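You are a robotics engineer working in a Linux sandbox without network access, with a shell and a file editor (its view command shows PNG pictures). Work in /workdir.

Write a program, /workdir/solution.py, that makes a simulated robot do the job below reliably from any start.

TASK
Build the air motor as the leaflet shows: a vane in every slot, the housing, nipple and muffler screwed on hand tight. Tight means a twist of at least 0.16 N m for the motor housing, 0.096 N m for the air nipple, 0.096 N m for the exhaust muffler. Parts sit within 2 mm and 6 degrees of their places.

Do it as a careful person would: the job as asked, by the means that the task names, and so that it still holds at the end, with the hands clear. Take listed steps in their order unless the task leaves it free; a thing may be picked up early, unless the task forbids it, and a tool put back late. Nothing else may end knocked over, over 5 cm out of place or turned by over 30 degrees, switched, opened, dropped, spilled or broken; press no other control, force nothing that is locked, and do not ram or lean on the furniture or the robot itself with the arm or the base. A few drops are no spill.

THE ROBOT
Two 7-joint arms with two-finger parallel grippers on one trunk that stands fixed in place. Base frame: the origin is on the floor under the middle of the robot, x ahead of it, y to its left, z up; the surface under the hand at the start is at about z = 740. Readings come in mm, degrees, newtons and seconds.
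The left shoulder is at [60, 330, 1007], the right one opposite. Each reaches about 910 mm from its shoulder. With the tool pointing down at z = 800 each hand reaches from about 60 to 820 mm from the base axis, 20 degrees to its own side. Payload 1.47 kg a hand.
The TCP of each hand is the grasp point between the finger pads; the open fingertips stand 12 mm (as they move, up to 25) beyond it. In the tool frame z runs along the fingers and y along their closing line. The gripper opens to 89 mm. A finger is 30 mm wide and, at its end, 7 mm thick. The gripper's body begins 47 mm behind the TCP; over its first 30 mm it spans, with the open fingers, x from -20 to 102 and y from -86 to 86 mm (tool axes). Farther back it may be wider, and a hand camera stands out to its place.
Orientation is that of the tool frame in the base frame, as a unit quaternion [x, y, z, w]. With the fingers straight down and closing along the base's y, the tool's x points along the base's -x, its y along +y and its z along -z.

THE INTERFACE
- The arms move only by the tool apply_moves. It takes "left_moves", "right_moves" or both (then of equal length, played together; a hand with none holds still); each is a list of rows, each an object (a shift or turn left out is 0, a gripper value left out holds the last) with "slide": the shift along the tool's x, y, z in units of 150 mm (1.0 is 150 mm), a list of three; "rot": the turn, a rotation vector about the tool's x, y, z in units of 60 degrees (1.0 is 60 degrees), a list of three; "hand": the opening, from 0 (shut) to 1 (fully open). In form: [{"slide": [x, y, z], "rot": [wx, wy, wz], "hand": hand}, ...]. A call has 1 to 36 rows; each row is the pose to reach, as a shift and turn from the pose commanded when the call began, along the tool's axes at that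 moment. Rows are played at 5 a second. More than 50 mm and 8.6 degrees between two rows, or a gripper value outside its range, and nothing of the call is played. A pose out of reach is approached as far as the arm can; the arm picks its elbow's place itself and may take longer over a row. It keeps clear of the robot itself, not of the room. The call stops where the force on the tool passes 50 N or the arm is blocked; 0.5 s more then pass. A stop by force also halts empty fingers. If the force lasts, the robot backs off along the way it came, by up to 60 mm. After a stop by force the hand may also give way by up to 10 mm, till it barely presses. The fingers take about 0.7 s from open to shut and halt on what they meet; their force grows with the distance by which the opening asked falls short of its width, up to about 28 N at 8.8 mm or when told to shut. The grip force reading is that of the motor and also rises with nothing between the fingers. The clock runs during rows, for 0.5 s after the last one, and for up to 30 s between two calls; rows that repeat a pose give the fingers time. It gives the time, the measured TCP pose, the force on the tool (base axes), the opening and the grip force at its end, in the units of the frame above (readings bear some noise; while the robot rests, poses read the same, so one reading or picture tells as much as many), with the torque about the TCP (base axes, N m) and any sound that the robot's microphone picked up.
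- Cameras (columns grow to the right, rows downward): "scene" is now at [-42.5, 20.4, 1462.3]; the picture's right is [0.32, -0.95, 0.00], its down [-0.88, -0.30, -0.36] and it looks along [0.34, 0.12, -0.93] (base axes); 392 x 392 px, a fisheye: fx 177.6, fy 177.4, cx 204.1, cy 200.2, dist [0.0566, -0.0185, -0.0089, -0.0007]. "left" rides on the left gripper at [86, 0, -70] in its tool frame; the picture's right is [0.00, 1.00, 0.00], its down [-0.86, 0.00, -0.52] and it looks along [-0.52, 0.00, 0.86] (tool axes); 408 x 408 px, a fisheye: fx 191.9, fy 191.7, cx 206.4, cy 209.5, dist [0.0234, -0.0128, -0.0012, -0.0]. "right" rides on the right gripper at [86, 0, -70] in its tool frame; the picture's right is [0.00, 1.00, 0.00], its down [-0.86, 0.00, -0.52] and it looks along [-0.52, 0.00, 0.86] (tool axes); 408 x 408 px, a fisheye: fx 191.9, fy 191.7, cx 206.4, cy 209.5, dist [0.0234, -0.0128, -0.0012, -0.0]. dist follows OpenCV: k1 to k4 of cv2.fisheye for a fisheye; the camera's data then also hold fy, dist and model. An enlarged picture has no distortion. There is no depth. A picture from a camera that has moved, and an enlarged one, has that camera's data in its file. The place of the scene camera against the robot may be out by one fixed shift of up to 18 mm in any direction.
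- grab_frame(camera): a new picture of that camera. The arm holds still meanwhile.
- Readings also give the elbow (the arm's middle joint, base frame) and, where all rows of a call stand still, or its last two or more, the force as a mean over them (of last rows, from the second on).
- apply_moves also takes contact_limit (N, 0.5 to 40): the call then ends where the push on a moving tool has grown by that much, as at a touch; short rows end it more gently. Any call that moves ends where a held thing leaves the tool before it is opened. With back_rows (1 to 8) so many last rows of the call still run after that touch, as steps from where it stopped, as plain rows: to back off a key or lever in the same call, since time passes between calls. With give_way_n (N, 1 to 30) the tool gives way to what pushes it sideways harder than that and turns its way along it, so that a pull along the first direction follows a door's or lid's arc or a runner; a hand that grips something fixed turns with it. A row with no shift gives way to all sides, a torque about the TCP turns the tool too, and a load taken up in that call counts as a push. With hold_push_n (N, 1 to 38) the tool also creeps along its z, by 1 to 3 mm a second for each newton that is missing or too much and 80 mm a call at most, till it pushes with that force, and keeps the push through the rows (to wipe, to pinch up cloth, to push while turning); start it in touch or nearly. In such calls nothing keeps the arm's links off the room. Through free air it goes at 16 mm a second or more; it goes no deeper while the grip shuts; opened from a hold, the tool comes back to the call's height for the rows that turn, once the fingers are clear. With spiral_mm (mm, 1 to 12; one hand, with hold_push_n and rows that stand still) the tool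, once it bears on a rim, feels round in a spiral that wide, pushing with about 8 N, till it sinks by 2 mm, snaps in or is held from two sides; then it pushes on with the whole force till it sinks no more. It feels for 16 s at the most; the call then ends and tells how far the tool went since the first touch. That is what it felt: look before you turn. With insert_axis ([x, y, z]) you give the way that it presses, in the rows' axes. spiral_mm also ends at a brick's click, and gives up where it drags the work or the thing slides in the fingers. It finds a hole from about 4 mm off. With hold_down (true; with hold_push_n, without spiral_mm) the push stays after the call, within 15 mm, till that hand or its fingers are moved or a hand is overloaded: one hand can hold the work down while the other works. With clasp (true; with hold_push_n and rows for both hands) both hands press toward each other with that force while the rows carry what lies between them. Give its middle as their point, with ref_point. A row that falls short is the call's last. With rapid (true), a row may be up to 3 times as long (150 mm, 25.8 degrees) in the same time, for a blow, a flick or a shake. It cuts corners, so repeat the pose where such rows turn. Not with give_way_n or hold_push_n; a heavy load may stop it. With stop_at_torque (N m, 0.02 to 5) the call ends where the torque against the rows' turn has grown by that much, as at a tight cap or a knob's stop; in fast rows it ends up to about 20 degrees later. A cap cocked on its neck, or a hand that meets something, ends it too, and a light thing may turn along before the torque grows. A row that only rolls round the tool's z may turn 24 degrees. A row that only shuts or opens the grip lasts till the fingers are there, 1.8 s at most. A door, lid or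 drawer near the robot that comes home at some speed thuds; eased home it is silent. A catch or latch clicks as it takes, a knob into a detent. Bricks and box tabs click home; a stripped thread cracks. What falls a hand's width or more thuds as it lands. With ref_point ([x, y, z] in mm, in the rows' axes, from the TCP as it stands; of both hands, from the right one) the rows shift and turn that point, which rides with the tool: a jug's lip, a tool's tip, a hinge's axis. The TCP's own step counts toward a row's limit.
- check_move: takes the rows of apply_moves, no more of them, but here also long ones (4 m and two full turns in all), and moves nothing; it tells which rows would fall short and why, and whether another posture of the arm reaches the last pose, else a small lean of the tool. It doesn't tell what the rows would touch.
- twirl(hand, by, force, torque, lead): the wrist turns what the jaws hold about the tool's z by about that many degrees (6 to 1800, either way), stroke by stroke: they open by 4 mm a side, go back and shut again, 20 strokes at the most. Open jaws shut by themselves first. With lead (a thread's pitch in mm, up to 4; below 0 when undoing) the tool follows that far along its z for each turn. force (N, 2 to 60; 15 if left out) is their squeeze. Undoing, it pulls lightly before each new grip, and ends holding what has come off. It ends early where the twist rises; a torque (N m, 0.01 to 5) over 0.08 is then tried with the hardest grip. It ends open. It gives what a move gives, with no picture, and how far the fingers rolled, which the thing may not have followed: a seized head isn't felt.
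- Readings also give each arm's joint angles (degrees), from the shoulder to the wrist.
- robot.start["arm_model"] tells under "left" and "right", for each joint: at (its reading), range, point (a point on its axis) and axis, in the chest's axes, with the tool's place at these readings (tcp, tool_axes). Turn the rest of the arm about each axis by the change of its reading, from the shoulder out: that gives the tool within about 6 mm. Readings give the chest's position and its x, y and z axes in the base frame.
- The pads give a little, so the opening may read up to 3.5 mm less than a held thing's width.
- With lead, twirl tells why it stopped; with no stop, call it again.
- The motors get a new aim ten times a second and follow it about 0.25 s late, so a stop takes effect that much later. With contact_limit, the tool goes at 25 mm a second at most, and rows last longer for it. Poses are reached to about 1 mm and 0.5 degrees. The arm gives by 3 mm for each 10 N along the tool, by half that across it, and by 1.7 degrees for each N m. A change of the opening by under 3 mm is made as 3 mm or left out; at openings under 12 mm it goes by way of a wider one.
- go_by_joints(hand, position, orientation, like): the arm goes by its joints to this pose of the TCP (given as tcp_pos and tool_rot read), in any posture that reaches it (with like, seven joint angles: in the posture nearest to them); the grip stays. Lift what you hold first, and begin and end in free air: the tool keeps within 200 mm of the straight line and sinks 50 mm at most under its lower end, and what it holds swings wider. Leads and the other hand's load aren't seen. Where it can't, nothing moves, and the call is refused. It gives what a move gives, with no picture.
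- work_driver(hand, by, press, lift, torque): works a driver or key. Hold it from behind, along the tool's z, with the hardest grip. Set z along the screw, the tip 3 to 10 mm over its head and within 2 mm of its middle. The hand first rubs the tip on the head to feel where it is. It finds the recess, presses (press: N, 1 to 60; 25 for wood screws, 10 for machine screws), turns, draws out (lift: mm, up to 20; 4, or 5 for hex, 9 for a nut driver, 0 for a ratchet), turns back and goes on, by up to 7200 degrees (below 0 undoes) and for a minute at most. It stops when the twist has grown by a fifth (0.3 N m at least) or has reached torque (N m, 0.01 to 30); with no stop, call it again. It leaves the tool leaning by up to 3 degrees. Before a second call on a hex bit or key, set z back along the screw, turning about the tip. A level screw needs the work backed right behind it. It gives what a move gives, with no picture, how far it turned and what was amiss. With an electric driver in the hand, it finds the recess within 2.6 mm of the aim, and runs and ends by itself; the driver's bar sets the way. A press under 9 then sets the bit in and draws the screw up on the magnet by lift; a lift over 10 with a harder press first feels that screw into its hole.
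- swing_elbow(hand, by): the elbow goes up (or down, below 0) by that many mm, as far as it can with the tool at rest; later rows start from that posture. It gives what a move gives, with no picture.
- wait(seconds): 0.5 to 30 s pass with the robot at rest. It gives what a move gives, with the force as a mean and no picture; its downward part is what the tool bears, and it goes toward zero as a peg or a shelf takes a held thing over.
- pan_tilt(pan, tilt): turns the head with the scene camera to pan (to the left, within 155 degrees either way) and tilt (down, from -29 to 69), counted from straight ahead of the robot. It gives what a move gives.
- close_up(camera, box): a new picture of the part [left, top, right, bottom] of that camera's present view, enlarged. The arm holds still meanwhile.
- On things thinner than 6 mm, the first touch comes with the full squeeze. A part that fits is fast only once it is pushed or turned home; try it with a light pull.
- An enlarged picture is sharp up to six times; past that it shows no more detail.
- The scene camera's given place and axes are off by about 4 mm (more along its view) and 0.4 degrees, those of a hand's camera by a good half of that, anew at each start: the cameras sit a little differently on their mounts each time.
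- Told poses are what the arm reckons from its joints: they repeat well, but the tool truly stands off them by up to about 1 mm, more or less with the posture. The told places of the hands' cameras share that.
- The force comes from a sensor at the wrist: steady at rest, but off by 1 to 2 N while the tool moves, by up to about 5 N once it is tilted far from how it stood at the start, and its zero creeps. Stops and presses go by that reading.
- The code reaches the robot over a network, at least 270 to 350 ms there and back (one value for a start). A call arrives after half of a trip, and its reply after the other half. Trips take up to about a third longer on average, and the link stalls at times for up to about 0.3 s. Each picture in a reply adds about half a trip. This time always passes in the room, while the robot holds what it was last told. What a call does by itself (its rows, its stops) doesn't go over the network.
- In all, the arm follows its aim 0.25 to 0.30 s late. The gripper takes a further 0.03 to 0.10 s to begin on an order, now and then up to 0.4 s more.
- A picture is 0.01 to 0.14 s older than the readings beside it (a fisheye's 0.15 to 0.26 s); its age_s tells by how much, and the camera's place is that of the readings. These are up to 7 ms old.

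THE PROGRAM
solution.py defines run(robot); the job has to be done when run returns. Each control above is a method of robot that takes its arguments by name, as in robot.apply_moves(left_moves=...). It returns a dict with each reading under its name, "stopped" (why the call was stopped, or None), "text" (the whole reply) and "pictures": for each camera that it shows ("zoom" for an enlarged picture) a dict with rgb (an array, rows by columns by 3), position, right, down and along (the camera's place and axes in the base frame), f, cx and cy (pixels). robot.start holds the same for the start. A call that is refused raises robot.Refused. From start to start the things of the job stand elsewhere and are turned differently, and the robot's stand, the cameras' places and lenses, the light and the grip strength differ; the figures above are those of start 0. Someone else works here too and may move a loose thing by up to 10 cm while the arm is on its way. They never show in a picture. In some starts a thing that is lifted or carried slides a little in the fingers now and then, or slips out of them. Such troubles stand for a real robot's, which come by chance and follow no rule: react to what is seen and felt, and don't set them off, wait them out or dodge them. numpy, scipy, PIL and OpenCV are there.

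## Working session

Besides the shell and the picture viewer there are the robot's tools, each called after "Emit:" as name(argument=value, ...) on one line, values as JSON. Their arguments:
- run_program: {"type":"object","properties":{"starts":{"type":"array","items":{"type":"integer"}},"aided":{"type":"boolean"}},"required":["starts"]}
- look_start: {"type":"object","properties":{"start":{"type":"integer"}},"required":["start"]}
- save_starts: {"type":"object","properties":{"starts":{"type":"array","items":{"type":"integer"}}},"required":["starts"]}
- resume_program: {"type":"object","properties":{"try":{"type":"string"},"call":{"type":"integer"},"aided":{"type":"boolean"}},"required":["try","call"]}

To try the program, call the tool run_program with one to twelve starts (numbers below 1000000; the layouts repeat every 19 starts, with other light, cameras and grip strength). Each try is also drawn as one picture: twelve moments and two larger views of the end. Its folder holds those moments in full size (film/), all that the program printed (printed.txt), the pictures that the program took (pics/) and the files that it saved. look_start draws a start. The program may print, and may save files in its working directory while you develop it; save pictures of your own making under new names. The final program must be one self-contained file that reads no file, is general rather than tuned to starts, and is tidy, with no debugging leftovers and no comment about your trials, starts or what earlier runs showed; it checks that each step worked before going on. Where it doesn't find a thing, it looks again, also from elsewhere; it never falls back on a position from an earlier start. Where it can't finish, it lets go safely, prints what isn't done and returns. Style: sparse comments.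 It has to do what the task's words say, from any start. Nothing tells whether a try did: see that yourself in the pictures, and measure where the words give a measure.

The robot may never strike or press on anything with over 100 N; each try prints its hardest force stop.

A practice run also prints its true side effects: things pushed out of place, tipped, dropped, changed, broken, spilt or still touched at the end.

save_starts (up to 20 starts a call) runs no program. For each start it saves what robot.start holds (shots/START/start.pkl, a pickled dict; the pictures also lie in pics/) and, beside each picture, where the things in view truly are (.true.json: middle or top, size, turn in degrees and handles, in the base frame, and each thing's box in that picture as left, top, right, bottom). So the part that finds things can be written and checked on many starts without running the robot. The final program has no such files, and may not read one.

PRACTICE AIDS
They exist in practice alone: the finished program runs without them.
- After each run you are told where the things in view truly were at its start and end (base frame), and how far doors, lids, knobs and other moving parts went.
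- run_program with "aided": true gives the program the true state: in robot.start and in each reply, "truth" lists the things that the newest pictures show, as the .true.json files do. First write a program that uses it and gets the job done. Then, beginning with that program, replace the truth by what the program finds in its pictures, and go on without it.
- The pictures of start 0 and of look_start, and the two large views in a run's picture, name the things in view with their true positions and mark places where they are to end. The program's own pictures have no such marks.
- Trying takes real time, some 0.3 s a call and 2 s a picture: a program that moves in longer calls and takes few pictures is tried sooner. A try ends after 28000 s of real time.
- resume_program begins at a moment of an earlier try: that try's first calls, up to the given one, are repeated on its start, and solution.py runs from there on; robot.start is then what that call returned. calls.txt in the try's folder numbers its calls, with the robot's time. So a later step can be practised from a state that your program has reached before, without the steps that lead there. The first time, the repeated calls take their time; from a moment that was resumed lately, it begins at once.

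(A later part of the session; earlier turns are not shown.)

Emit:
run_program(starts=[39,40,41,42,43,44,45,48])

```text
start 39: the program ran to its end; ended at 2046 s after 930 calls; force stops 0; side effects: none; picture: runs/029_start39/film.png
truly, at the start (base frame, mm): motor bearing middle [530.0, -283.0, 768.0], turned -90.0 degrees; motor bearing middle [530.0, -339.0, 768.0], turned -90.0 degrees; cylinder liner middle [427.0, -8.0, 758.0], turned 149.0 degrees; slotted rotor middle [333.0, -131.0, 780.0], turned 38.0 degrees; rotor vane middle [410.0, 265.0, 762.0], turned 0.0 degrees; rotor vane middle [410.0, 229.0, 762.0], turned 0.0 degrees; rotor vane middle [410.0, 193.0, 762.0], turned 0.0 degrees; rotor vane middle [410.0, 157.0, 762.0], turned 0.0 degrees; rotor vane middle [410.0, 121.0, 762.0], turned 0.0 degrees; rotor vane middle [410.0, 85.0, 762.0], turned 0.0 degrees; end plate middle [531.0, 239.0, 747.0], turned 132.0 degrees; motor housing middle [389.0, -261.0, 774.0], turned -3.0 degrees; air nipple middle [436.0, -85.0, 748.0], turned 57.0 degrees; exhaust muffler middle [484.0, -347.0, 748.0], turned 143.0 degrees; fuse leaflet middle [726.0, -290.0, 873.0], turned 90.0 degrees; motor leaflet middle [699.0, 183.0, 873.0], turned -87.0 degrees
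truly, at the end (base frame, mm): motor bearing middle [520.0, -69.0, 770.0], turned 90.0 degrees; motor bearing middle [520.0, -69.0, 820.0], turned -152.0 degrees; cylinder liner middle [520.0, -69.0, 792.0], turned -90.0 degrees; slotted rotor middle [520.0, -69.0, 806.0], turned 169.0 degrees; rotor vane middle [506.0, -74.0, 792.0], turned -162.0 degrees; rotor vane middle [517.0, -83.0, 792.0], turned -102.0 degrees; rotor vane middle [509.0, -59.0, 792.0], turned -41.0 degrees; end plate middle [520.0, -69.0, 817.0], turned -90.0 degrees; motor housing middle [520.0, -69.0, 797.0], turned 142.0 degrees; air nipple middle [520.0, -3.0, 775.0], turned 46.0 degrees; exhaust muffler middle [520.0, -135.0, 774.0], turned 135.0 degrees; filter lid middle [395.0, 600.0, 754.0], turned -90.0 degrees; oil dipstick middle [535.0, 582.0, 785.0], turned -90.0 degrees; filter element middle [395.0, 680.0, 751.0], turned -90.0 degrees; acorn nut middle [465.0, 635.0, 750.0], turned -90.0 degrees; acorn nut middle [465.0, 685.0, 750.0], turned -90.0 degrees
The air motor is built.
steps 17 troubles 6

start 40: the program ran to its end; ended at 1281 s after 711 calls; force stops 0; side effects: none; picture: runs/029_start40/film.png
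truly, at the start (base frame, mm): motor bearing middle [630.0, -233.0, 768.0], turned -90.0 degrees; motor bearing middle [630.0, -289.0, 768.0], turned -90.0 degrees; cylinder liner middle [431.0, 308.0, 758.0], turned 63.0 degrees; slotted rotor middle [442.0, 25.0, 780.0], turned 180.0 degrees; rotor vane middle [510.0, 315.0, 762.0], turned 0.0 degrees; rotor vane middle [510.0, 279.0, 762.0], turned 0.0 degrees; rotor vane middle [510.0, 243.0, 762.0], turned 0.0 degrees; rotor vane middle [510.0, 207.0, 762.0], turned 0.0 degrees; rotor vane middle [510.0, 171.0, 762.0], turned 0.0 degrees; rotor vane middle [510.0, 135.0, 762.0], turned 0.0 degrees; end plate middle [619.0, 297.0, 747.0], turned 34.0 degrees; motor housing middle [473.0, -138.0, 774.0], turned 133.0 degrees; air nipple middle [582.0, -253.0, 748.0], turned -35.0 degrees; exhaust muffler middle [486.0, -225.0, 748.0], turned -12.0 degrees; motor manifold middle [620.0, -20.0, 777.0], turned -90.0 degrees
truly, at the end (base frame, mm): motor bearing middle [620.0, -20.0, 770.0], turned -99.0 degrees; motor bearing middle [620.0, -20.0, 820.0], turned -59.0 degrees; cylinder liner middle [620.0, -20.0, 792.0], turned -90.0 degrees; slotted rotor middle [620.0, -20.0, 806.0], turned -76.0 degrees; end plate middle [620.0, -20.0, 817.0], turned -90.0 degrees; motor housing middle [620.0, -20.0, 797.0], turned 157.0 degrees; air nipple middle [620.0, 46.0, 775.0], turned 62.0 degrees; exhaust muffler middle [621.0, -86.0, 774.0], turned 120.0 degrees; filter lid middle [495.0, 650.0, 754.0], turned -90.0 degrees; filter element middle [495.0, 730.0, 751.0], turned -90.0 degrees; oil dipstick middle [635.0, 632.0, 785.0], turned -90.0 degrees; acorn nut middle [565.0, 685.0, 750.0], turned -90.0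 degrees
The air motor is built.
steps 17 troubles 1

start 41: the program ran to its end; ended at 992 s after 428 calls; force stops 0; side effects: none; picture: runs/029_start41/film.png
truly, at the start (base frame, mm): motor bearing middle [730.0, -283.0, 768.0], turned -90.0 degrees; motor bearing middle [730.0, -339.0, 768.0], turned -90.0 degrees; cylinder liner middle [626.0, -14.0, 758.0], turned -176.0 degrees; slotted rotor middle [536.0, -60.0, 780.0], turned -59.0 degrees; rotor vane middle [610.0, 265.0, 762.0], turned 0.0 degrees; rotor vane middle [610.0, 229.0, 762.0], turned 0.0 degrees; rotor vane middle [610.0, 193.0, 762.0], turned 0.0 degrees; rotor vane middle [610.0, 157.0, 762.0], turned 0.0 degrees; rotor vane middle [610.0, 121.0, 762.0], turned 0.0 degrees; rotor vane middle [610.0, 85.0, 762.0], turned 0.0 degrees; end plate middle [758.0, 258.0, 747.0], turned 46.0 degrees; motor housing middle [528.0, -198.0, 774.0], turned -121.0 degrees; air nipple middle [755.0, -181.0, 750.0], turned -97.0 degrees; exhaust muffler middle [631.0, -191.0, 748.0], turned 71.0 degrees; motor manifold middle [720.0, -70.0, 777.0], turned -90.0 degrees; filter lid middle [595.0, 600.0, 754.0], turned -90.0 degrees
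truly, at the end (base frame, mm): motor bearing middle [693.0, -76.0, 770.0], turned 88.0 degrees; motor bearing middle [730.0, -339.0, 768.0], turned -90.0 degrees; cylinder liner middle [693.0, -76.0, 792.0], turned -90.0 degrees; slotted rotor middle [693.0, -76.0, 806.0], turned -151.0 degrees; rotor vane middle [653.0, -37.0, 745.0], turned -157.0 degrees; end plate middle [758.0, 258.0, 747.0], turned 46.0 degrees; motor housing middle [528.0, -198.0, 774.0], turned -121.0 degrees; air nipple middle [755.0, -181.0, 750.0], turned -97.0 degrees; exhaust muffler middle [631.0, -191.0, 748.0], turned 71.0 degrees; filter lid middle [595.0, 600.0, 754.0], turned -90.0 degrees; filter element middle [595.0, 680.0, 751.0], turned -90.0 degrees
Not done: vane 5 and all after it (no hand can bring the vane to its place).
steps 8 troubles 14

start 42: the program ran to its end; ended at 1275 s after 667 calls; force stops 0; side effects: none; picture: runs/029_start42/film.png
truly, at the start (base frame, mm): motor bearing middle [580.0, -83.0, 768.0], turned -90.0 degrees; motor bearing middle [580.0, -139.0, 768.0], turned -90.0 degrees; cylinder liner middle [557.0, 321.0, 758.0], turned -62.0 degrees; slotted rotor middle [474.0, 108.0, 780.0], turned 149.0 degrees; rotor vane middle [460.0, 465.0, 762.0], turned 0.0 degrees; rotor vane middle [460.0, 429.0, 762.0], turned 0.0 degrees; rotor vane middle [460.0, 393.0, 762.0], turned 0.0 degrees; rotor vane middle [460.0, 357.0, 762.0], turned 0.0 degrees; rotor vane middle [460.0, 321.0, 762.0], turned 0.0 degrees; rotor vane middle [460.0, 285.0, 762.0], turned 0.0 degrees; end plate middle [382.0, 450.0, 747.0], turned -101.0 degrees; motor housing middle [469.0, -142.0, 774.0], turned 86.0 degrees; air nipple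 middle [397.0, -305.0, 748.0], turned 28.0 degrees; exhaust muffler middle [427.0, 1.0, 748.0], turned -96.0 degrees; fuse leaflet middle [776.0, -90.0, 873.0], turned 90.0 degrees; motor manifold middle [570.0, 130.0, 777.0], turned -90.0 degrees
truly, at the end (base frame, mm): motor bearing middle [548.0, 128.0, 770.0], turned -90.0 degrees; motor bearing middle [548.0, 128.0, 820.0], turned -1.0 degrees; cylinder liner middle [548.0, 129.0, 792.0], turned -91.0 degrees; slotted rotor middle [548.0, 128.0, 806.0], turned -75.0 degrees; end plate middle [548.0, 129.0, 817.0], turned -90.0 degrees; motor housing middle [548.0, 128.0, 797.0], turned -115.0 degrees; air nipple middle [549.0, 194.0, 775.0], turned 62.0 degrees; exhaust muffler middle [548.0, 62.0, 774.0], turned 121.0 degrees
The air motor is built.
steps 17 troubles 1

start 43: the program ran to its end; ended at 1257 s after 665 calls; force stops 0; side effects: none; picture: runs/029_start43/film.png
truly, at the start (base frame, mm): motor bearing middle [580.0, -83.0, 768.0], turned -90.0 degrees; motor bearing middle [580.0, -139.0, 768.0], turned -90.0 degrees; cylinder liner middle [574.0, 322.0, 758.0], turned 114.0 degrees; slotted rotor middle [456.0, 78.0, 780.0], turned -16.0 degrees; rotor vane middle [460.0, 465.0, 762.0], turned 0.0 degrees; rotor vane middle [460.0, 429.0, 762.0], turned 0.0 degrees; rotor vane middle [460.0, 393.0, 762.0], turned 0.0 degrees; rotor vane middle [460.0, 357.0, 762.0], turned 0.0 degrees; rotor vane middle [460.0, 321.0, 762.0], turned 0.0 degrees; rotor vane middle [460.0, 285.0, 762.0], turned 0.0 degrees; end plate middle [461.0, 195.0, 747.0], turned -152.0 degrees; motor housing middle [424.0, -8.0, 774.0], turned -172.0 degrees; air nipple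 middle [410.0, -141.0, 748.0], turned 177.0 degrees; exhaust muffler middle [488.0, -82.0, 748.0], turned 1.0 degrees; motor manifold middle [570.0, 130.0, 777.0], turned -90.0 degrees
truly, at the end (base frame, mm): motor bearing middle [570.0, 131.0, 770.0], turned -90.0 degrees; motor bearing middle [570.0, 131.0, 820.0], turned -27.0 degrees; cylinder liner middle [569.0, 130.0, 792.0], turned -90.0 degrees; slotted rotor middle [570.0, 131.0, 806.0], turned -1.0 degrees; end plate middle [570.0, 131.0, 817.0], turned -89.0 degrees; motor housing middle [570.0, 130.0, 797.0], turned -175.0 degrees; air nipple middle [570.0, 196.0, 775.0], turned 59.0 degrees; exhaust muffler middle [569.0, 64.0, 774.0], turned -135.0 degrees; filter lid middle [445.0, 800.0, 754.0], turned -90.0 degrees
The air motor is built.
steps 17 troubles 2

start 44: the program ran to its end; ended at 1243 s after 692 calls; force stops 0; side effects: none; picture: runs/029_start44/film.png
truly, at the start (base frame, mm): motor bearing middle [580.0, -183.0, 768.0], turned -90.0 degrees; motor bearing middle [580.0, -239.0, 768.0], turned -90.0 degrees; cylinder liner middle [376.0, 255.0, 758.0], turned 8.0 degrees; slotted rotor middle [493.0, -354.0, 780.0], turned 168.0 degrees; rotor vane middle [460.0, 365.0, 762.0], turned 0.0 degrees; rotor vane middle [460.0, 329.0, 762.0], turned 0.0 degrees; rotor vane middle [460.0, 293.0, 762.0], turned 0.0 degrees; rotor vane middle [460.0, 257.0, 762.0], turned 0.0 degrees; rotor vane middle [460.0, 221.0, 762.0], turned 0.0 degrees; rotor vane middle [460.0, 185.0, 762.0], turned 0.0 degrees; end plate middle [608.0, 179.0, 747.0], turned 160.0 degrees; motor housing middle [443.0, 43.0, 774.0], turned 91.0 degrees; air nipple middle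 [485.0, -38.0, 748.0], turned -92.0 degrees; exhaust muffler middle [490.0, -262.0, 748.0], turned -165.0 degrees; motor manifold middle [570.0, 30.0, 777.0], turned -90.0 degrees; motor leaflet middle [815.0, 274.0, 873.0], turned -106.0 degrees
truly, at the end (base frame, mm): motor bearing middle [569.0, 30.0, 770.0], turned 90.0 degrees; motor bearing middle [569.0, 30.0, 820.0], turned -107.0 degrees; cylinder liner middle [570.0, 30.0, 792.0], turned -91.0 degrees; slotted rotor middle [569.0, 30.0, 806.0], turned -150.0 degrees; rotor vane middle [562.0, 43.0, 792.0], turned 120.0 degrees; rotor vane middle [555.0, 30.0, 792.0], turned 180.0 degrees; rotor vane middle [562.0, 17.0, 792.0], turned -120.0 degrees; end plate middle [569.0, 30.0, 817.0], turned -91.0 degrees; motor housing middle [570.0, 30.0, 797.0], turned 105.0 degrees; air nipple middle [570.0, 96.0, 775.0], turned 65.0 degrees; exhaust muffler middle [569.0, -36.0, 774.0], turned 137.0 degrees; filter lid middle [445.0, 700.0, 754.0], turned -90.0 degrees; oil dipstick middle [585.0, 682.0, 785.0], turned -90.0 degrees; acorn nut middle [515.0, 735.0, 750.0], turned -90.0 degrees; filter element middle [445.0, 780.0, 751.0], turned -90.0 degrees
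The air motor is built.
steps 17 troubles 1

start 45: the program ran to its end; ended at 874 s after 499 calls; force stops 0; side effects: none; picture: runs/029_start45/film.png
truly, at the start (base frame, mm): motor bearing middle [630.0, -83.0, 768.0], turned -90.0 degrees; motor bearing middle [630.0, -139.0, 768.0], turned -90.0 degrees; cylinder liner middle [484.0, 209.0, 758.0], turned 22.0 degrees; slotted rotor middle [520.0, -127.0, 780.0], turned -143.0 degrees; rotor vane middle [510.0, 465.0, 762.0], turned 0.0 degrees; rotor vane middle [510.0, 429.0, 762.0], turned 0.0 degrees; rotor vane middle [510.0, 393.0, 762.0], turned 0.0 degrees; rotor vane middle [510.0, 357.0, 762.0], turned 0.0 degrees; rotor vane middle [510.0, 321.0, 762.0], turned 0.0 degrees; rotor vane middle [510.0, 285.0, 762.0], turned 0.0 degrees; end plate middle [607.0, 387.0, 747.0], turned 147.0 degrees; motor housing middle [520.0, -19.0, 774.0], turned -11.0 degrees; air nipple middle [520.0, 54.0, 748.0], turned -61.0 degrees; exhaust muffler middle [424.0, 110.0, 748.0], turned -148.0 degrees; motor manifold middle [620.0, 130.0, 777.0], turned -90.0 degrees; motor leaflet middle [860.0, 349.0, 873.0], turned -91.0 degrees
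truly, at the end (base frame, mm): motor bearing middle [620.0, 130.0, 770.0], turned -91.0 degrees; motor bearing middle [620.0, 130.0, 820.0], turned 165.0 degrees; cylinder liner middle [620.0, 130.0, 792.0], turned -91.0 degrees; slotted rotor middle [620.0, 130.0, 806.0], turned 106.0 degrees; end plate middle [620.0, 130.0, 817.0], turned -91.0 degrees; motor housing middle [520.0, -19.0, 774.0], turned -11.0 degrees; air nipple middle [520.0, 54.0, 748.0], turned -61.0 degrees; exhaust muffler middle [424.0, 110.0, 748.0], turned -148.0 degrees
Not done: second bearing and all after it (the bearing is not to be seen).
steps 11 troubles 3

start 48: the program ran to its end; ended at 1021 s after 578 calls; force stops 0; side effects: none; picture: runs/029_start48/film.png
truly, at the start (base frame, mm): motor bearing middle [680.0, -83.0, 768.0], turned -90.0 degrees; motor bearing middle [680.0, -139.0, 768.0], turned -90.0 degrees; cylinder liner middle [571.0, 70.0, 758.0], turned 46.0 degrees; slotted rotor middle [624.0, -232.0, 778.0], turned 22.0 degrees; rotor vane middle [560.0, 465.0, 762.0], turned 0.0 degrees; rotor vane middle [560.0, 429.0, 762.0], turned 0.0 degrees; rotor vane middle [560.0, 393.0, 762.0], turned 0.0 degrees; rotor vane middle [560.0, 357.0, 762.0], turned 0.0 degrees; rotor vane middle [560.0, 321.0, 762.0], turned 0.0 degrees; rotor vane middle [560.0, 285.0, 762.0], turned 0.0 degrees; end plate middle [483.0, 191.0, 747.0], turned -170.0 degrees; motor housing middle [492.0, -140.0, 774.0], turned -80.0 degrees; air nipple middle [603.0, -122.0, 748.0], turned -63.0 degrees; exhaust muffler middle [581.0, -35.0, 748.0], turned -51.0 degrees; motor manifold middle [670.0, 130.0, 777.0], turned -90.0 degrees
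truly, at the end (base frame, mm): motor bearing middle [670.0, 130.0, 770.0], turned 152.0 degrees; motor bearing middle [670.0, 130.0, 826.0], turned 74.0 degrees; cylinder liner middle [669.0, 130.0, 792.0], turned -92.0 degrees; slotted rotor middle [670.0, 130.0, 806.0], turned -81.0 degrees; rotor vane middle [660.0, 142.0, 792.0], turned -48.0 degrees; rotor vane middle [655.0, 128.0, 792.0], turned 11.0 degrees; end plate middle [670.0, 130.0, 817.0], turned -92.0 degrees; motor housing middle [492.0, -140.0, 774.0], turned -80.0 degrees; air nipple middle [603.0, -122.0, 748.0], turned -63.0 degrees; exhaust muffler middle [581.0, -35.0, 748.0], turned -51.0 degrees
Not done: second bearing and all after it (the bearing is not to be seen).
steps 11 troubles 10
```

```bash
cd /workdir; for s in 39 40 41 42 43 44 45 48; do echo "--- $s"; grep -h "TROUBLE\|STOP\|SOUND\|Traceback" runs/029_start$s/log.txt | cut -c1-190; done
```

```text
--- 39
[125 244s] TROUBLE the vane is not in the fingers as it was
[197 443s] TROUBLE the vane is not in the fingers as it was
[249 584s] TROUBLE no hand can bring the vane to its place
[331 828s] TROUBLE the vane is not in the fingers as it was
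[389 981s] TROUBLE the vane is not in the fingers as it was
[443 1100s] TROUBLE the vane is not in the fingers as it was
--- 40
[121 210s] TROUBLE the bearing does not go in
--- 41
[126 245s] STOP stopped in row 4 (left hand): the held thing left the tool; the commanded pose is now the measured one
[126 247s] TROUBLE the left arm stopped on its way: stopped in row 4 (left hand): the held thing left the tool; the commanded pose is now the measured one
[178 431s] TROUBLE the fingers missed the vane
[186 445s] TROUBLE the fingers missed the vane
[278 612s] SOUND ['heard: thud']
[278 612s] STOP stopped in row 34 (right hand): the held thing left the tool; the commanded pose is now the measured one
[278 620s] TROUBLE the right arm stopped on its way: stopped in row 34 (right hand): the held thing left the tool; the commanded pose is now the measured one
[294 653s] TROUBLE no hand can bring the vane to its place
[308 699s] TROUBLE no hand can bring the vane to its place
[353 809s] TROUBLE the fingers missed the vane
[361 823s] TROUBLE the fingers missed the vane
[363 825s] TROUBLE no hand can bring the vane to its place
[379 859s] TROUBLE no hand can bring the vane to its place
[402 927s] TROUBLE the fingers missed the vane
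[409 939s] TROUBLE the fingers missed the vane
[410 940s] TROUBLE no hand can bring the vane to its place
[425 973s] TROUBLE no hand can bring the vane to its place
--- 42
[274 514s] TROUBLE the end plate is not where it was
--- 43
[293 538s] SOUND ['heard: thud']
[293 538s] STOP stopped in row 9 (right hand): the held thing left the tool; the commanded pose is now the measured one
[293 542s] TROUBLE the right arm stopped on its way: stopped in row 9 (right hand): the held thing left the tool; the commanded pose is now the measured one
[537 1006s] SOUND ['heard: thud']
[537 1006s] STOP stopped in row 12 (right hand): the held thing left the tool; the commanded pose is now the measured one
[537 1009s] TROUBLE the right arm stopped on its way: stopped in row 12 (right hand): the held thing left the tool; the commanded pose is now the measured one
--- 44
[252 438s] TROUBLE the vane does not go in
--- 45
[308 547s] TROUBLE the bearing is not on its seat
[404 718s] TROUBLE the bearing is not to be seen
[497 869s] TROUBLE the bearing is not to be seen
--- 48
[140 259s] TROUBLE the fingers came down on something
[147 270s] TROUBLE the fingers came down on something
[154 280s] TROUBLE the fingers came down on something
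[161 291s] TROUBLE the fingers came down on something
[168 301s] TROUBLE the fingers came down on something
[175 311s] TROUBLE the fingers came down on something
[188 343s] TROUBLE the left arm fell short of its aim
[404 726s] TROUBLE the bearing is not on its seat
[489 866s] TROUBLE the bearing is not to be seen
[576 1016s] TROUBLE the bearing is not to be seen
```

```bash
cd /workdir && awk '/===== 11/,0' runs/029_start45/log.txt | cut -c1-175 | head -32; awk '/===== 11/,0' runs/029_start48/log.txt | cut -c1-175 | head -60
```

```text
[243 426s] ===== 11 second bearing
[243 426s] STATE 
[243 426s] plan bearing right [629.95 -138.47 793.00] h45.0 z(-0.0,0.0) [490.99 158.85 769.02] h130.2 z(0.0,-0.0)
[247 439s] see bearing 0.67 [629.87 -138.91 764.01] h0.0 z(0.0,0.0) d [ -0.08 -13.95  24.03] r [-0.  0. -0.]
[250 445s] touch off [ 0.73 -0.08 -0.26] [-0.1  0.1 -0. ] F [-0.4 -0.2 -0.3] stopped in row 7 (right hand): the force on the tool changed by as much as was asked; the commande
[254 451s] down off [0.33 0.52 0.43] [-0.1  0.1 -0. ] F [ 0.  -0.3 -0.4] 
[256 453s] grip off [0.33 0.62 0.53] [-0.1  0.1 -0. ] F [ 0.1 -0.3 -0.2] 25.5 
[259 460s] slid 0.94 0.94
[259 460s] held bearing 0.94 [489.46 159.25 775.22] h85.2 z(-0.4,0.0) d [ 0.81 -0.04 -0.37] r [ 0.  -0.1  0. ]
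[261 465s] lower off [0.06 0.4  3.52] [-0.1  0.  -0. ] F [ 0.1  0.  -0.7] -0.48 stopped in row 13 (right hand): the force on the tool changed by as much as was asked; the comm
[263 468s] plan bearing left [490.99 158.85 769.02] h175.2 z(0.0,-0.0) [620.00 129.97 850.16] h180.0 z(0.1,-0.1)
[267 479s] see bearing 0.82 [491.75 158.67 740.04] h85.2 z(-0.0,-0.0) d [ 0.76 -0.19  0.04] r [ 0. -0.  0.]
[270 485s] touch off [-0.15 -0.37  0.21] [ 0.   0.2 -0.4] F [ 0.1 -0.2  0.8] stopped in row 6 (left hand): the force on the tool changed by as much as was asked; the commanded
[274 491s] down off [ 0.55 -0.07  0.33] [ 0.1 -0.2  0.2] F [ 0.3 -0.3  0.8] 
[276 494s] grip off [ 0.55 -0.07  0.33] [0.  0.3 0.2] F [0.2 0.2 1.1] 26.0 
[279 502s] slid 0.83 0.86
[279 502s] held bearing 0.83 [620.28 130.42 866.13] h-105.0 z(-0.2,0.2) d [ 0.45 -0.03 -0.48] r [0.1 0.  0. ]
[280 502s] see manifold 0.97 [620.34 129.87 739.65] h90.0 z(-0.1,0.1) d [ 0.21  0.05 -0.3 ] r [ 0. -0.  0.]
[280 502s] align off [0.09 0.48 1.48] [-0.1 -0.1 -0. ] F [ 0.1 -0.2  0.4] 0.43 
[282 505s] slid 0.85 0.86
[282 505s] held bearing 0.85 [620.48 129.66 851.28] h-105.0 z(-0.3,0.2) d [ 0.21  0.01 -0.25] r [0.1 0.1 0. ]
[283 505s] see manifold 0.97 [620.14 129.63 739.84] h90.0 z(-0.1,0.1) d [-0.2  -0.23  0.19] r [ 0. -0. -0.]
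[283 505s] align off [ 0.48 -0.04  0.44] [-0.1 -0.2 -0. ] F [0.4 0.  0.6] 0.59 
[284 511s] lower off [ 0.31 -0.21  3.54] [-0.1 -0.4 -0. ] F [0.9 0.4 4.9] 82.75 
[286 513s] slid 0.85 0.85
[286 513s] held bearing 0.85 [619.45 129.91 853.57] h-105.0 z(1.6,-0.2) d [ 0.21  0.   -0.29] r [ 0.  -1.6 -0. ]
[287 513s] see manifold 0.97 [620.19 129.91 740.00] h90.0 z(-0.1,0.1) d [0.05 0.27 0.16] r [-0. -0. -0.]
[287 513s] align off [ 0.4  -0.25  2.62] [ 0.2  1.8 -0. ] F [ 0.3 -0.2  0.6] 0.49 
[289 516s] see manifold 0.96 [620.52 129.71 739.79] h90.0 z(-0.2,0.1) d [ 0.33 -0.2  -0.21] r [-0. -0. -0.]
[289 516s] align off [ 0.03 -0.07  0.63] [0.3 0.2 0. ] F [ 0.5 -0.3  0.5] 0.09 
[290 521s] lower off [ 0.04 -0.33  3.33] [0.3 0.3 0. ] F [0.3 0.1 1. ] 82.52 stopped in row 18 (left hand): the force on the tool changed by as much as was asked; the commande
[292 523s] slid 0.87 0.87
[347 616s] ===== 11 second bearing
[347 616s] STATE 
[347 616s] plan bearing right [679.72 -138.92 793.00] h-105.2 z(-0.0,0.0) [541.86 127.95 769.02] h-51.3 z(0.0,0.0)
[351 630s] see bearing 0.85 [679.73 -138.88 764.00] h-0.3 z(0.0,-0.0) d [  0.02 -13.46  24.01] r [ 0.  -0.  -0.2]
[354 636s] touch off [ 0.16 -0.02 -0.25] [0.  0.2 0.1] F [ 0.  -0.2  0.6] stopped in row 8 (right hand): the force on the tool changed by as much as was asked; the commanded p
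[358 643s] down off [0.26 0.18 0.03] [-0.5 -0.1  0.1] F [ 0.2 -0.2  0.2] 
[360 645s] grip off [0.26 0.18 0.13] [-0.5 -0.1  0.1] F [ 0.2 -0.2  0.2] 25.8 
[363 651s] slid 0.84 0.85
[363 651s] held bearing 0.84 [542.60 128.44 776.02] h53.3 z(0.1,-0.3) d [ 0.05  0.03 -0.37] r [ 0.1 -0.   0. ]
[365 656s] lower off [0.77 0.46 3.72] [ 0.2 -0.4  0.2] F [ 0.2 -0.2  0.4] -0.28 stopped in row 13 (right hand): the force on the tool changed by as much as was asked; the comm
[367 660s] plan bearing left [541.86 127.95 769.02] h-141.3 z(0.0,0.0) [669.77 129.35 849.77] h-135.1 z(0.3,0.0)
[371 671s] see bearing 0.75 [543.28 128.54 740.02] h53.7 z(-0.0,-0.0) d [1.42 0.59 0.02] r [ 0. -0. -0.]
[374 677s] touch off [ 0.22 -0.34 -0.17] [ 0.1  0.  -0. ] F [ 0.6 -0.1  0.8] stopped in row 7 (left hand): the force on the tool changed by as much as was asked; the commanded
[378 683s] down off [-0.08  0.16 -0.07] [ 0.  0. -0.] F [ 0.5 -0.1  0.4] 
[380 686s] grip off [-0.08  0.16  0.13] [-0.  0.  0.] F [0.7 0.  0.7] 25.8 
[383 693s] slid 0.85 0.88
[383 693s] held bearing 0.85 [669.08 129.96 865.46] h164.8 z(-0.2,-0.2) d [ 0.19 -0.01 -0.61] r [-0.  -0.2 -0. ]
[384 693s] see manifold 0.98 [670.10 129.99 739.75] h89.8 z(-0.3,-0.1) d [-0.3   0.57  0.2 ] r [ 0.  -0.  -0.1]
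[384 693s] align off [-0.2   0.04  0.71] [0.1 0.2 0. ] F [ 0.6 -0.4  0.1] 0.31 
[386 696s] slid 0.88 0.88
[386 696s] held bearing 0.88 [669.73 129.70 850.75] h164.8 z(-0.4,-0.1) d [ 0.28  0.01 -0.29] r [-0.   0.2 -0. ]
[387 696s] see manifold 0.97 [670.28 129.82 739.55] h89.8 z(-0.4,-0.1) d [ 0.18 -0.17 -0.21] r [-0. -0.  0.]
[387 696s] align off [ 0.15 -0.02  0.21] [0. 0. 0.] F [0.2 0.  0.2] 0.15 
[388 702s] lower off [ 0.65 -0.05  2.91] [-0.  -0.2  0. ] F [ 1.6 -0.4  2.1] 82.11 
[390 704s] slid 0.87 0.87
[390 704s] held bearing 0.87 [668.44 130.39 854.09] h164.8 z(-0.6,1.1) d [-0.35  0.01 -0.34] r [-0.9  0.7  0. ]
[391 704s] see manifold 0.97 [670.08 130.05 739.77] h89.8 z(-0.4,-0.1) d [-0.2   0.23  0.23] r [ 0. -0. -0.]
[391 704s] align off [-1.01  1.03  3.32] [-1.1 -0.2 -0. ] F [ 0.3 -0.3  0.1] 1.02 
[392 710s] lower off [ 0.28 -0.31  3.02] [-0.1 -0.1 -0. ] F [ 0.3 -0.4  0.8] 82.22 stopped in row 19 (left hand): the force on the tool changed by as much as was asked; the co
[395 713s] see manifold 0.95 [670.33 130.10 739.66] h89.8 z(-0.4,-0.1) d [ 0.25  0.05 -0.11] r [ 0. -0.  0.]
[396 713s] see bearing 0.86 [669.78 129.88 822.61] h164.8 z(-1.0,0.2) d [-0.1  -0.03 82.95] r [-0.3 -0.6 -0. ]
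[396 713s] SEAT bearing 82.95 76.0
[399 718s] see manifold 0.94 [670.21 129.84 739.44] h89.8 z(-0.4,-0.1) d [-0.12 -0.26 -0.22] r [-0. -0.  0.]
[401 723s] down off [0.37 0.71 6.91] [-0.1 -0.3 -0.2] F [ 0.2 -0.1  1.3] stopped in row 14 (left hand): the force on the tool changed by as much as was asked; the commanded po
[403 726s] see manifold 0.93 [670.17 129.64 739.43] h89.8 z(-0.4,-0.1) d [-0.04 -0.21 -0.01] r [ 0. -0. -0.]
[404 726s] see bearing 0.88 [669.62 129.54 822.12] h164.8 z(-0.5,0.2) d [ 0.02 -0.04 82.69] r [-0.3 -0.1 -0. ]
[404 726s] SEAT bearing 82.69 76.0
[404 726s] TROUBLE the bearing is not on its seat
[415 740s] inspect bearing 0.00 [669.62 129.53 821.43] h164.8 z(-0.4,-0.1) seed [669.62 129.53 821.43]
[419 748s] confirm bearing 0.00 [672.76 130.09 817.56] h-60.0 z(-12.8,-7.4) d [-7.97  0.52  9.56] r [ 13.6  -7.9 -59.6]
[423 754s] confirm bearing 0.74 [666.57 131.87 836.26] h-59.2 z(-26.3,-17.0) d [-9.42 10.09 28.26] r [ 30.8 -15.9 -57.9]
[432 767s] inspect bearing 0.00 [666.57 131.87 836.26] h-59.2 z(-26.3,-17.0) seed [666.57 131.87 836.26]
[440 784s] confirm bearing 0.00 [665.55 129.80 838.00] h100.0 z(0.0,0.0) d [-11.82  -7.39  30.  ] r [  0.   0. 100.]
[448 798s] confirm bearing 0.00 [666.04 129.16 835.56] h0.0 z(0.0,0.0) d [-11.82   7.39  27.56] r [0. 0. 0.]
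[452 804s] confirm bearing 0.62 [639.68 129.12 826.57] h-135.2 z(-40.4,40.7) d [-29.22   5.25   6.57] r [  41.9 -101.7 -100.5]
[461 817s] inspect bearing 0.47 [626.79 115.73 751.19] h89.0 z(49.4,-0.1) seed [639.68 129.12 826.57]
[465 824s] confirm bearing 0.71 [639.04 126.14 821.98] h109.8 z(51.7,18.7) d [-30.55  -3.38  81.98] r [48.4 69.4 92.1]
[474 837s] inspect bearing 0.52 [629.05 124.94 769.73] h90.3 z(57.3,0.3) seed [639.04 126.14 821.98]
[482 854s] confirm bearing 0.00 [662.84 134.55 830.00] h-60.0 z(0.0,0.0) d [-10.34   1.48  16.  ] r [  0.   0. -60.]
[486 860s] confirm bearing 0.61 [639.54 124.77 818.70] h103.0 z(47.9,10.8) d [-30.05  -4.75  78.7 ] r [42.2 52.2 92.9]
[489 866s] TROUBLE the bearing is not to be seen
[499 880s] inspect bearing 0.00 [669.62 129.53 821.43] h164.8 z(-0.4,-0.1) seed [669.62 129.53 821.43]
[503 888s] confirm bearing 0.00 [671.40 130.06 822.53] h-60.0 z(-12.8,-7.4) d [-9.44  1.99 14.53] r [ 13.6  -7.9 -59.6]
[507 893s] confirm bearing 0.00 [669.98 129.96 828.55] h-90.0 z(-28.6,-0.0) d [2.   5.91 2.55] r [ 23.5 -23.5 -87.8]
[515 908s] confirm bearing 0.00 [665.73 130.44 838.00] h100.0 z(0.0,0.0) d [-4.43  7.39  4.  ] r [  0.   0. 100.]
[523 922s] confirm bearing 0.00 [667.23 131.37 836.71] h0.0 z(0.0,-14.8) d [-10.34  -6.35  28.71] r [15.  0.  0.]
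[524 922s] confirm bearing 0.00 [667.31 129.56 832.75] h100.0 z(0.0,0.0) d [-11.82   7.39  24.75] r [  0.   0. 100.]
[528 930s] confirm bearing 0.62 [642.55 132.25 818.07] h-134.9 z(-40.6,40.5) d [-25.41   8.19  -5.93] r [  42.2 -101.8 -100.1]
[537 943s] inspect bearing 0.31 [640.89 131.99 821.94] h76.2 z(55.6,-13.7) seed [642.55 132.25 818.07]
[541 951s] confirm bearing 0.71 [638.89 127.38 820.89] h108.2 z(52.0,17.1) d [-30.7   -2.14  80.89] r [49.  67.4 91.5]
```

```bash
cd /workdir && for s in 39 40 42 43 44 45 48; do echo "--- $s"; awk '/===== 10/,/===== 12/' runs/029_start$s/log.txt | grep "lower\|SEAT\|down\|see end\|TROUBLE" | cut -c1-125 | head -22; done
```

```text
--- 39
[551 1346s] see end plate 0.79 [530.49 238.74 740.06] h-48.3 z(-0.0,-0.0) d [-0.34 -0.23  0.03] r [-0. -0. -0.]
[553 1350s] down off [ 0.02 -0.23  0.26] [ 0.2 -0.   0.2] F [ 0.1 -1.6  0. ] 
[563 1372s] lower off [-0.19 -0.51  3.3 ] [-0.1 -0.1 -0.1] F [-0.3 -1.2  0.1] 71.3 stopped in row 20 (left hand): the force o
[567 1376s] see end plate 0.75 [521.04 -68.91 811.12] h89.1 z(0.1,0.1) d [-0.66 -0.09 71.47] r [-0.2  0.2 -0.7]
[567 1376s] SEAT end plate 71.47 70.0
[578 1400s] down off [-0.76 -0.25 -0.27] [ 0.1 -0.  -0.1] F [1.2 0.7 1.4] 
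[591 1422s] lower off [-0.1   0.56  2.59] [-0.   0.1 -0.3] F [1.2 1.1 1. ] 81.79 stopped in row 19 (right hand): the force on
[595 1425s] SEAT bearing 77.23 76.0
--- 40
[342 605s] see end plate 0.78 [619.76 297.10 740.09] h-145.6 z(-0.1,-0.0) d [ 0.22 -0.19  0.06] r [ 0.  -0.   0.4]
[344 610s] down off [0.55 0.42 0.13] [-0.   0.  -0.2] F [0.2 0.1 0. ] 
[354 632s] lower off [ 0.16 -0.83  5.22] [ 0.1 -0.1  0.1] F [-0.5  0.   0.4] 73.22 stopped in row 19 (left hand): the force o
[356 637s] lower off [0.16 0.17 3.32] [ 0.1 -0.1  0.1] F [-0.1  0.4  0.3] 71.32 stopped in row 5 (left hand): the force on th
[360 640s] see end plate 0.86 [622.01 -19.25 811.92] h90.4 z(-0.3,-0.3) d [ 0.54 -0.39 71.86] r [ 0.3 -0.2  0.2]
[360 640s] SEAT end plate 71.86 70.0
[371 666s] down off [-0.27  0.03  0.23] [0.1 0.  0.3] F [-0.4 -0.1 -0.1] 
[382 684s] lower off [0.5  0.14 1.88] [-0.1 -0.3  0.3] F [-0.6 -0.9  4. ] 81.09 
[386 688s] SEAT bearing 76.54 76.0
--- 42
[274 514s] see end plate 0.02 [381.92 461.96 740.02] h79.7 z(0.0,-0.0) d [ 0.15 10.38 -0.01] r [-0.  -0.   0.1]
[274 514s] TROUBLE the end plate is not where it was
[294 557s] see end plate 0.87 [397.28 377.98 740.08] h83.8 z(-0.1,-0.0) d [ 0.6  -1.08  0.08] r [ 0.  -0.1 -0.4]
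[296 562s] down off [-0.67 -0.08 -0.06] [ 0.2 -0.  -0.2] F [ 0.6 -0.2  0.5] 
[306 587s] lower off [ 0.01 -0.06  2.97] [-0.1  0.2  0.1] F [ 0.8 -0.3  0.5] 70.97 stopped in row 21 (left hand): the force o
[310 591s] see end plate 0.90 [550.00 128.00 811.30] h90.5 z(-0.1,-0.1) d [ 0.22 -0.08 71.42] r [-0.2  0.   0.3]
[310 591s] SEAT end plate 71.42 70.0
[321 616s] down off [ 0.15 -0.24  0.03] [ 0.1 -0.  -0. ] F [-0.1 -0.1 -0.5] 
[332 636s] lower off [0.34 0.2  1.69] [-0.3  0.1 -0.2] F [-0.6 -0.7  2.2] 80.89 
[336 640s] SEAT bearing 76.73 76.0
--- 43
[262 482s] see end plate 0.79 [460.70 194.55 740.06] h27.3 z(-0.0,-0.1) d [0.47 1.07 0.05] r [ 0.  -0.  -0.7]
[264 486s] down off [-0.29 -0.04 -0.14] [-0.   0.1 -0. ] F [0.1 0.3 0. ] 
[274 505s] lower off [ 0.74 -0.21  2.93] [0.1 0.2 0.1] F [ 0.3 -0.7  3.2] 70.93 
[278 509s] see end plate 0.92 [570.13 129.44 811.62] h90.0 z(0.4,0.1) d [-0.5  -0.52 71.81] r [-0.3  0.6  0. ]
[278 509s] SEAT end plate 71.81 70.0
[289 534s] down off [ 0.05 -0.24  0.13] [-0. -0.  0.] F [0.  0.4 0.1] 
[293 542s] TROUBLE the right arm stopped on its way: stopped in row 9 (right hand): the held thing left the tool; the command
[322 605s] down off [-0.09 -0.22  0.13] [ 0.1 -0.   0.1] F [ 0.4 -0.1  0. ] 
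[333 630s] lower off [0.31 0.32 2.31] [ 0.2 -0.1 -0.1] F [-0.1  0.2  0.2] 81.51 stopped in row 18 (left hand): the force on t
[337 634s] SEAT bearing 76.4 76.0
--- 44
[331 611s] see end plate 0.82 [608.39 179.00 740.06] h-19.3 z(-0.1,0.0) d [ 0.13 -0.05  0.06] r [-0.  -0.1  0.3]
[333 615s] down off [-0.18  0.3  -0.24] [0.2 0.2 0. ] F [ 0.5 -0.1  0.2] 
[344 639s] lower off [ 0.22 -0.12  2.93] [-0.2  0.1  0.1] F [ 0.5 -0.5  0.7] 70.92 stopped in row 21 (left hand): the force o
[348 643s] see end plate 0.93 [569.62 28.98 811.40] h90.2 z(0.3,0.1) d [-0.53  0.27 71.48] r [-0.1  0.6 -0. ]
[348 643s] SEAT end plate 71.48 70.0
[359 665s] down off [ 0.34 -0.03 -0.17] [0.1 0.  0.2] F [0.9 0.2 0.1] 
[369 682s] lower off [0.31 0.18 2.26] [ 0.1 -0.  -0. ] F [-0.2 -1.3  3.4] 81.46 
[373 686s] SEAT bearing 77.8 76.0
[378 697s] down off [0.07 0.3  1.03] [-0.2 -0.1  0.2] F [ 0.9 -0.3  0.6] stopped in row 18 (right hand): the force on the too
[381 699s] SEAT bearing 76.77 76.0
--- 45
[228 400s] see end plate 0.75 [607.43 386.97 740.09] h-32.9 z(0.0,-0.1) d [-0.87 -0.05  0.06] r [ 0.   0.  -0.2]
[230 404s] down off [0.08 0.25 0.03] [ 0.   0.1 -0.2] F [ 0.3 -0.3  0.9] 
[239 422s] lower off [0.05 0.03 3.21] [-0.  -0.1 -0.2] F [ 0.3 -0.3  1.1] 71.21 stopped in row 20 (left hand): the force on t
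[243 426s] see end plate 0.84 [620.77 130.58 812.30] h89.9 z(-0.3,-0.6) d [ 0.66 -0.72 72.35] r [ 0.6 -0.2 -0.1]
[243 426s] SEAT end plate 72.35 70.0
[254 451s] down off [0.33 0.52 0.43] [-0.1  0.1 -0. ] F [ 0.  -0.3 -0.4] 
[261 465s] lower off [0.06 0.4  3.52] [-0.1  0.  -0. ] F [ 0.1  0.  -0.7] -0.48 stopped in row 13 (right hand): the force on 
[274 491s] down off [ 0.55 -0.07  0.33] [ 0.1 -0.2  0.2] F [ 0.3 -0.3  0.8] 
[284 511s] lower off [ 0.31 -0.21  3.54] [-0.1 -0.4 -0. ] F [0.9 0.4 4.9] 82.75 
[290 521s] lower off [ 0.04 -0.33  3.33] [0.3 0.3 0. ] F [0.3 0.1 1. ] 82.52 stopped in row 18 (left hand): the force on the 
[296 531s] lower off [ 0.44 -0.12  2.17] [-0.2 -0.1 -0. ] F [-1.1 -0.4  4.2] 81.38 
[300 534s] SEAT bearing 77.84 76.0
[305 545s] down off [ 0.76 -0.67  0.81] [-0.1  0.  -0.3] F [-2.9  0.9  8.9] 
[308 547s] SEAT bearing 77.6 76.0
[308 547s] TROUBLE the bearing is not on its seat
[404 718s] TROUBLE the bearing is not to be seen
[497 869s] TROUBLE the bearing is not to be seen
--- 48
[332 590s] see end plate 0.88 [483.12 190.09 740.09] h9.9 z(-0.0,-0.0) d [ 0.9  -0.93  0.06] r [ 0.  -0.   0.3]
[334 594s] down off [-0.03  0.53  0.14] [ 0.2  0.1 -0.1] F [ 0.2 -0.1  0.6] 
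[343 612s] lower off [ 0.4  -0.09  3.22] [-0.3  0.1  0.2] F [-0.3  0.3  3.4] 71.23 
[347 616s] see end plate 0.83 [670.56 128.75 811.98] h90.1 z(-0.2,0.5) d [-0.62 -0.57 72.42] r [-0.5  0.1  0.2]
[347 616s] SEAT end plate 72.42 70.0
[358 643s] down off [0.26 0.18 0.03] [-0.5 -0.1  0.1] F [ 0.2 -0.2  0.2] 
[365 656s] lower off [0.77 0.46 3.72] [ 0.2 -0.4  0.2] F [ 0.2 -0.2  0.4] -0.28 stopped in row 13 (right hand): the force on 
[378 683s] down off [-0.08  0.16 -0.07] [ 0.  0. -0.] F [ 0.5 -0.1  0.4] 
[388 702s] lower off [ 0.65 -0.05  2.91] [-0.  -0.2  0. ] F [ 1.6 -0.4  2.1] 82.11 
[392 710s] lower off [ 0.28 -0.31  3.02] [-0.1 -0.1 -0. ] F [ 0.3 -0.4  0.8] 82.22 stopped in row 19 (left hand): the force o
[396 713s] SEAT bearing 82.95 76.0
[401 723s] down off [0.37 0.71 6.91] [-0.1 -0.3 -0.2] F [ 0.2 -0.1  1.3] stopped in row 14 (left hand): the force on the tool
[404 726s] SEAT bearing 82.69 76.0
[404 726s] TROUBLE the bearing is not on its seat
[489 866s] TROUBLE the bearing is not to be seen
[576 1016s] TROUBLE the bearing is not to be seen
```

```bash
cd /workdir && for s in 39 40 41 42 43 44 45 48; do echo "--- $s"; awk '/===== 1 /,/===== 4 /' runs/029_start$s/log.txt | grep "lower\|SEAT\|TROUBLE\|=====" | cut -c1-115 | head -22; done
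```

```text
--- 39
[48 89s] ===== 1 first bearing
[70 135s] lower off [-0.09  0.25  1.53] [-0.2  0.1  0.2] F [0.  0.3 2.5] 30.52 
[74 139s] SEAT bearing 26.88 26.0
[74 139s] ===== 2 liner
[90 171s] lower off [ 0.15  0.08 42.22] [-0.  -0.1 -0. ] F [-0.1 -0.2 -1.9] 74.22 stopped in row 7 (right hand): th
[92 177s] lower off [0.05 0.58 2.32] [ 0.  -0.3  0.2] F [-0.2  1.2  2.5] 34.32 
[96 182s] SEAT liner 34.41 34.0
[96 182s] ===== 3 rotor
[111 213s] lower off [0.04 0.21 1.95] [ 0.  -0.2 -0.1] F [ 0.1  0.  -1.4] 26.55 stopped in row 21 (right hand): the
[115 217s] SEAT rotor 28.21 26.6
[115 217s] ===== 4 vane 1
--- 40
[50 96s] ===== 1 first bearing
[73 141s] lower off [0.66 0.35 4.08] [-0.1  0.1 -0.1] F [-0.2 -0.3 -0.2] 33.08 stopped in row 7 (right hand): the f
[79 149s] lower off [-0.3  -0.29  3.45] [ 0.  -0.2  0.1] F [ 0.  -0.4 -0.4] 32.44 stopped in row 9 (right hand): th
[85 156s] lower off [ 0.18 -0.35  4.07] [-0.1 -0.1  0.1] F [-0.2 -0.7  0.3] 33.08 stopped in row 7 (right hand): th
[91 163s] lower off [0.53 0.27 5.4 ] [ 0.2  0.1 -0.1] F [-0.3 -1.   0.1] 34.39 stopped in row 7 (right hand): the f
[95 168s] lower off [-0.07  0.33  5.93] [-0.1 -0.3 -0.1] F [-0.1 -0.6  0.1] 34.93 stopped in row 7 (right hand): th
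[99 173s] lower off [ 0.41 -0.15  5.85] [-0.1  0.   0.1] F [ 0.1 -0.5 -0.2] 34.86 stopped in row 6 (right hand): th
[103 178s] lower off [-0.49 -0.47  6.04] [-0.   0.3  0. ] F [-0.2 -0.7  0.2] 35.05 stopped in row 6 (right hand): t
[107 184s] lower off [0.41 0.45 5.92] [ 0.2 -0.  -0.1] F [-0.4 -1.1  0.3] 34.91 stopped in row 7 (right hand): the 
[111 189s] lower off [0.23 0.19 5.78] [-0.2 -0.1 -0. ] F [ 0.  -0.6 -0.2] 34.79 stopped in row 7 (right hand): the 
[115 194s] lower off [-0.72 -0.36  6.13] [ 0.3 -0.1 -0. ] F [-0.6 -0.8  0. ] 35.11 stopped in row 6 (right hand): t
[119 206s] lower off [ 0.17 -0.27  5.37] [-0.1 -0.   0. ] F [-0.5  0.   0.7] 1.36 stopped in row 11 (right hand): t
[121 210s] TROUBLE the bearing does not go in
[155 273s] lower off [0.04 0.31 1.86] [ 0.3 -0.1  0.1] F [-0.5  1.3  3.5] 30.86 
[159 276s] SEAT bearing 26.69 26.0
[159 276s] ===== 2 liner
[175 313s] lower off [-0.17  0.21  2.25] [-0.1  0.1 -0.1] F [-0.1  0.5 -1.4] 34.25 stopped in row 18 (left hand): t
[179 317s] SEAT liner 34.71 34.0
[179 317s] ===== 3 rotor
[193 352s] lower off [-0.02  0.24  2.63] [-0.2 -0.1  0.2] F [-0.1  0.1 -1.4] 27.23 stopped in row 21 (left hand): t
[197 356s] SEAT rotor 27.06 26.6
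[197 356s] ===== 4 vane 1
--- 41
[47 91s] ===== 1 first bearing
[78 155s] lower off [-0.05  0.89  1.95] [ 0.  -0.2  0.1] F [0.4 1.8 2.5] 30.95 
[82 159s] SEAT bearing 26.29 26.0
[82 159s] ===== 2 liner
[96 188s] lower off [ 0.57 -0.07  2.5 ] [0.1 0.1 0.2] F [-0.1 -0.2  1.7] 34.5 
[100 192s] SEAT liner 34.37 34.0
[100 192s] ===== 3 rotor
[114 222s] lower off [0.26 0.25 2.19] [-0.1 -0.1 -0. ] F [ 0.1  0.  -1.9] 26.79 stopped in row 21 (right hand): the
[118 226s] SEAT rotor 27.85 26.6
[118 226s] ===== 4 vane 1
--- 42
[63 130s] ===== 1 first bearing
[93 185s] lower off [ 0.07 -0.47  3.24] [ 0.2  0.  -0.1] F [0.1 0.  0.5] 32.24 stopped in row 9 (left hand): the fo
[97 191s] lower off [-0.05 -0.19  2.23] [-0.1 -0.3 -0.1] F [ 0.5 -0.2  0.9] 31.23 stopped in row 9 (left hand): the
[101 195s] SEAT bearing 26.94 26.0
[101 195s] ===== 2 liner
[117 230s] lower off [-0.15  0.27  3.19] [-0.3  0.   0.1] F [ 0.3 -0.1 -1.9] 35.19 stopped in row 17 (left hand): t
[121 234s] SEAT liner 34.76 34.0
[121 234s] ===== 3 rotor
[137 272s] lower off [ 0.62 -0.67  2.27] [ 0.2  0.1 -0. ] F [ 0.  -0.6 -1.7] 26.87 stopped in row 21 (left hand): t
[141 276s] SEAT rotor 27.71 26.6
[141 276s] ===== 4 vane 1
--- 43
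[57 108s] ===== 1 first bearing
[78 147s] lower off [ 0.16 -0.3   1.44] [ 0.2 -0.1 -0.3] F [-1.2 -0.4  2.8] 30.44 
[82 151s] SEAT bearing 26.84 26.0
[82 151s] ===== 2 liner
[96 187s] lower off [-0.15 -0.17  3.1 ] [ 0.  -0.  -0.2] F [ 0.   0.  -1.8] 35.1 stopped in row 17 (left hand): the
[100 191s] SEAT liner 34.39 34.0
[100 191s] ===== 3 rotor
[114 219s] lower off [0.2  0.16 2.25] [-0.1  0.2 -0.1] F [ 0.2  0.  -1.9] 26.85 stopped in row 21 (left hand): the 
[118 223s] SEAT rotor 27.94 26.6
[118 223s] ===== 4 vane 1
--- 44
[42 70s] ===== 1 first bearing
[63 115s] lower off [-0.24  0.81  1.87] [-0.2 -0.  -0.2] F [-0.4 -0.3  3.6] 30.87 
[67 119s] SEAT bearing 26.97 26.0
[67 119s] ===== 2 liner
[84 157s] lower off [0.26 0.21 2.33] [-0.   0.1 -0.2] F [ 0.4 -0.3 -2.1] 34.33 stopped in row 18 (left hand): the f
[88 161s] SEAT liner 34.63 34.0
[88 161s] ===== 3 rotor
[104 197s] lower off [ 0.11 -0.13  2.41] [ 0.3 -0.1  0.3] F [ 0.4  0.2 -1.6] 27.0 stopped in row 21 (right hand): t
[108 200s] SEAT rotor 26.91 26.6
[108 200s] ===== 4 vane 1
--- 45
[37 66s] ===== 1 first bearing
[58 102s] lower off [-0.05 -0.58  1.92] [0.1 0.1 0.3] F [-1.5  0.7  4.3] 30.92 
[62 106s] SEAT bearing 25.91 26.0
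[62 106s] ===== 2 liner
[77 138s] lower off [ 0.19 -0.18  2.17] [-0.1  0.1 -0.1] F [-0.9  0.2  2.5] 34.17 
[81 143s] SEAT liner 34.4 34.0
[81 143s] ===== 3 rotor
[96 176s] lower off [0.71 0.34 2.22] [-0.   0.   0.1] F [0.6 0.1 2. ] 26.82 
[100 180s] SEAT rotor 26.84 26.6
[100 180s] ===== 4 vane 1
--- 48
[52 90s] ===== 1 first bearing
[69 127s] lower off [0.57 0.32 3.73] [-0.  -0.1 -0.2] F [ 0.  -0.5  0.3] -0.27 stopped in row 13 (right hand): the 
[95 179s] lower off [-0.21 -0.37  3.01] [-0.1  0.2 -0.2] F [-0.3  0.   0.6] 32.01 stopped in row 8 (left hand): the
[99 185s] lower off [-0.04 -0.35  2.98] [ 0.1 -0.5  0.2] F [-0.2  0.2  1. ] 31.98 stopped in row 11 (left hand): th
[103 189s] SEAT bearing None 26.0
[107 193s] SEAT bearing 28.63 26.0
[115 206s] SEAT bearing 27.13 26.0
[115 206s] ===== 2 liner
[130 239s] lower off [ 0.26 -0.03  3.11] [-0.3 -0.1  0.1] F [ 0.3  0.1 -1.4] 35.11 stopped in row 17 (left hand): t
[134 243s] SEAT liner 34.18 34.0
[134 243s] ===== 3 rotor
[140 259s] TROUBLE the fingers came down on something
[147 270s] TROUBLE the fingers came down on something
[154 280s] TROUBLE the fingers came down on something
[161 291s] TROUBLE the fingers came down on something
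[168 301s] TROUBLE the fingers came down on something
[175 311s] TROUBLE the fingers came down on something
[188 343s] TROUBLE the left arm fell short of its aim
[196 357s] lower off [-0.02  0.25  2.29] [ 0.2 -0.1 -0.1] F [1.1 0.2 1.6] 26.89 
[200 362s] SEAT rotor 26.83 26.6
[200 362s] ===== 4 vane 1
```

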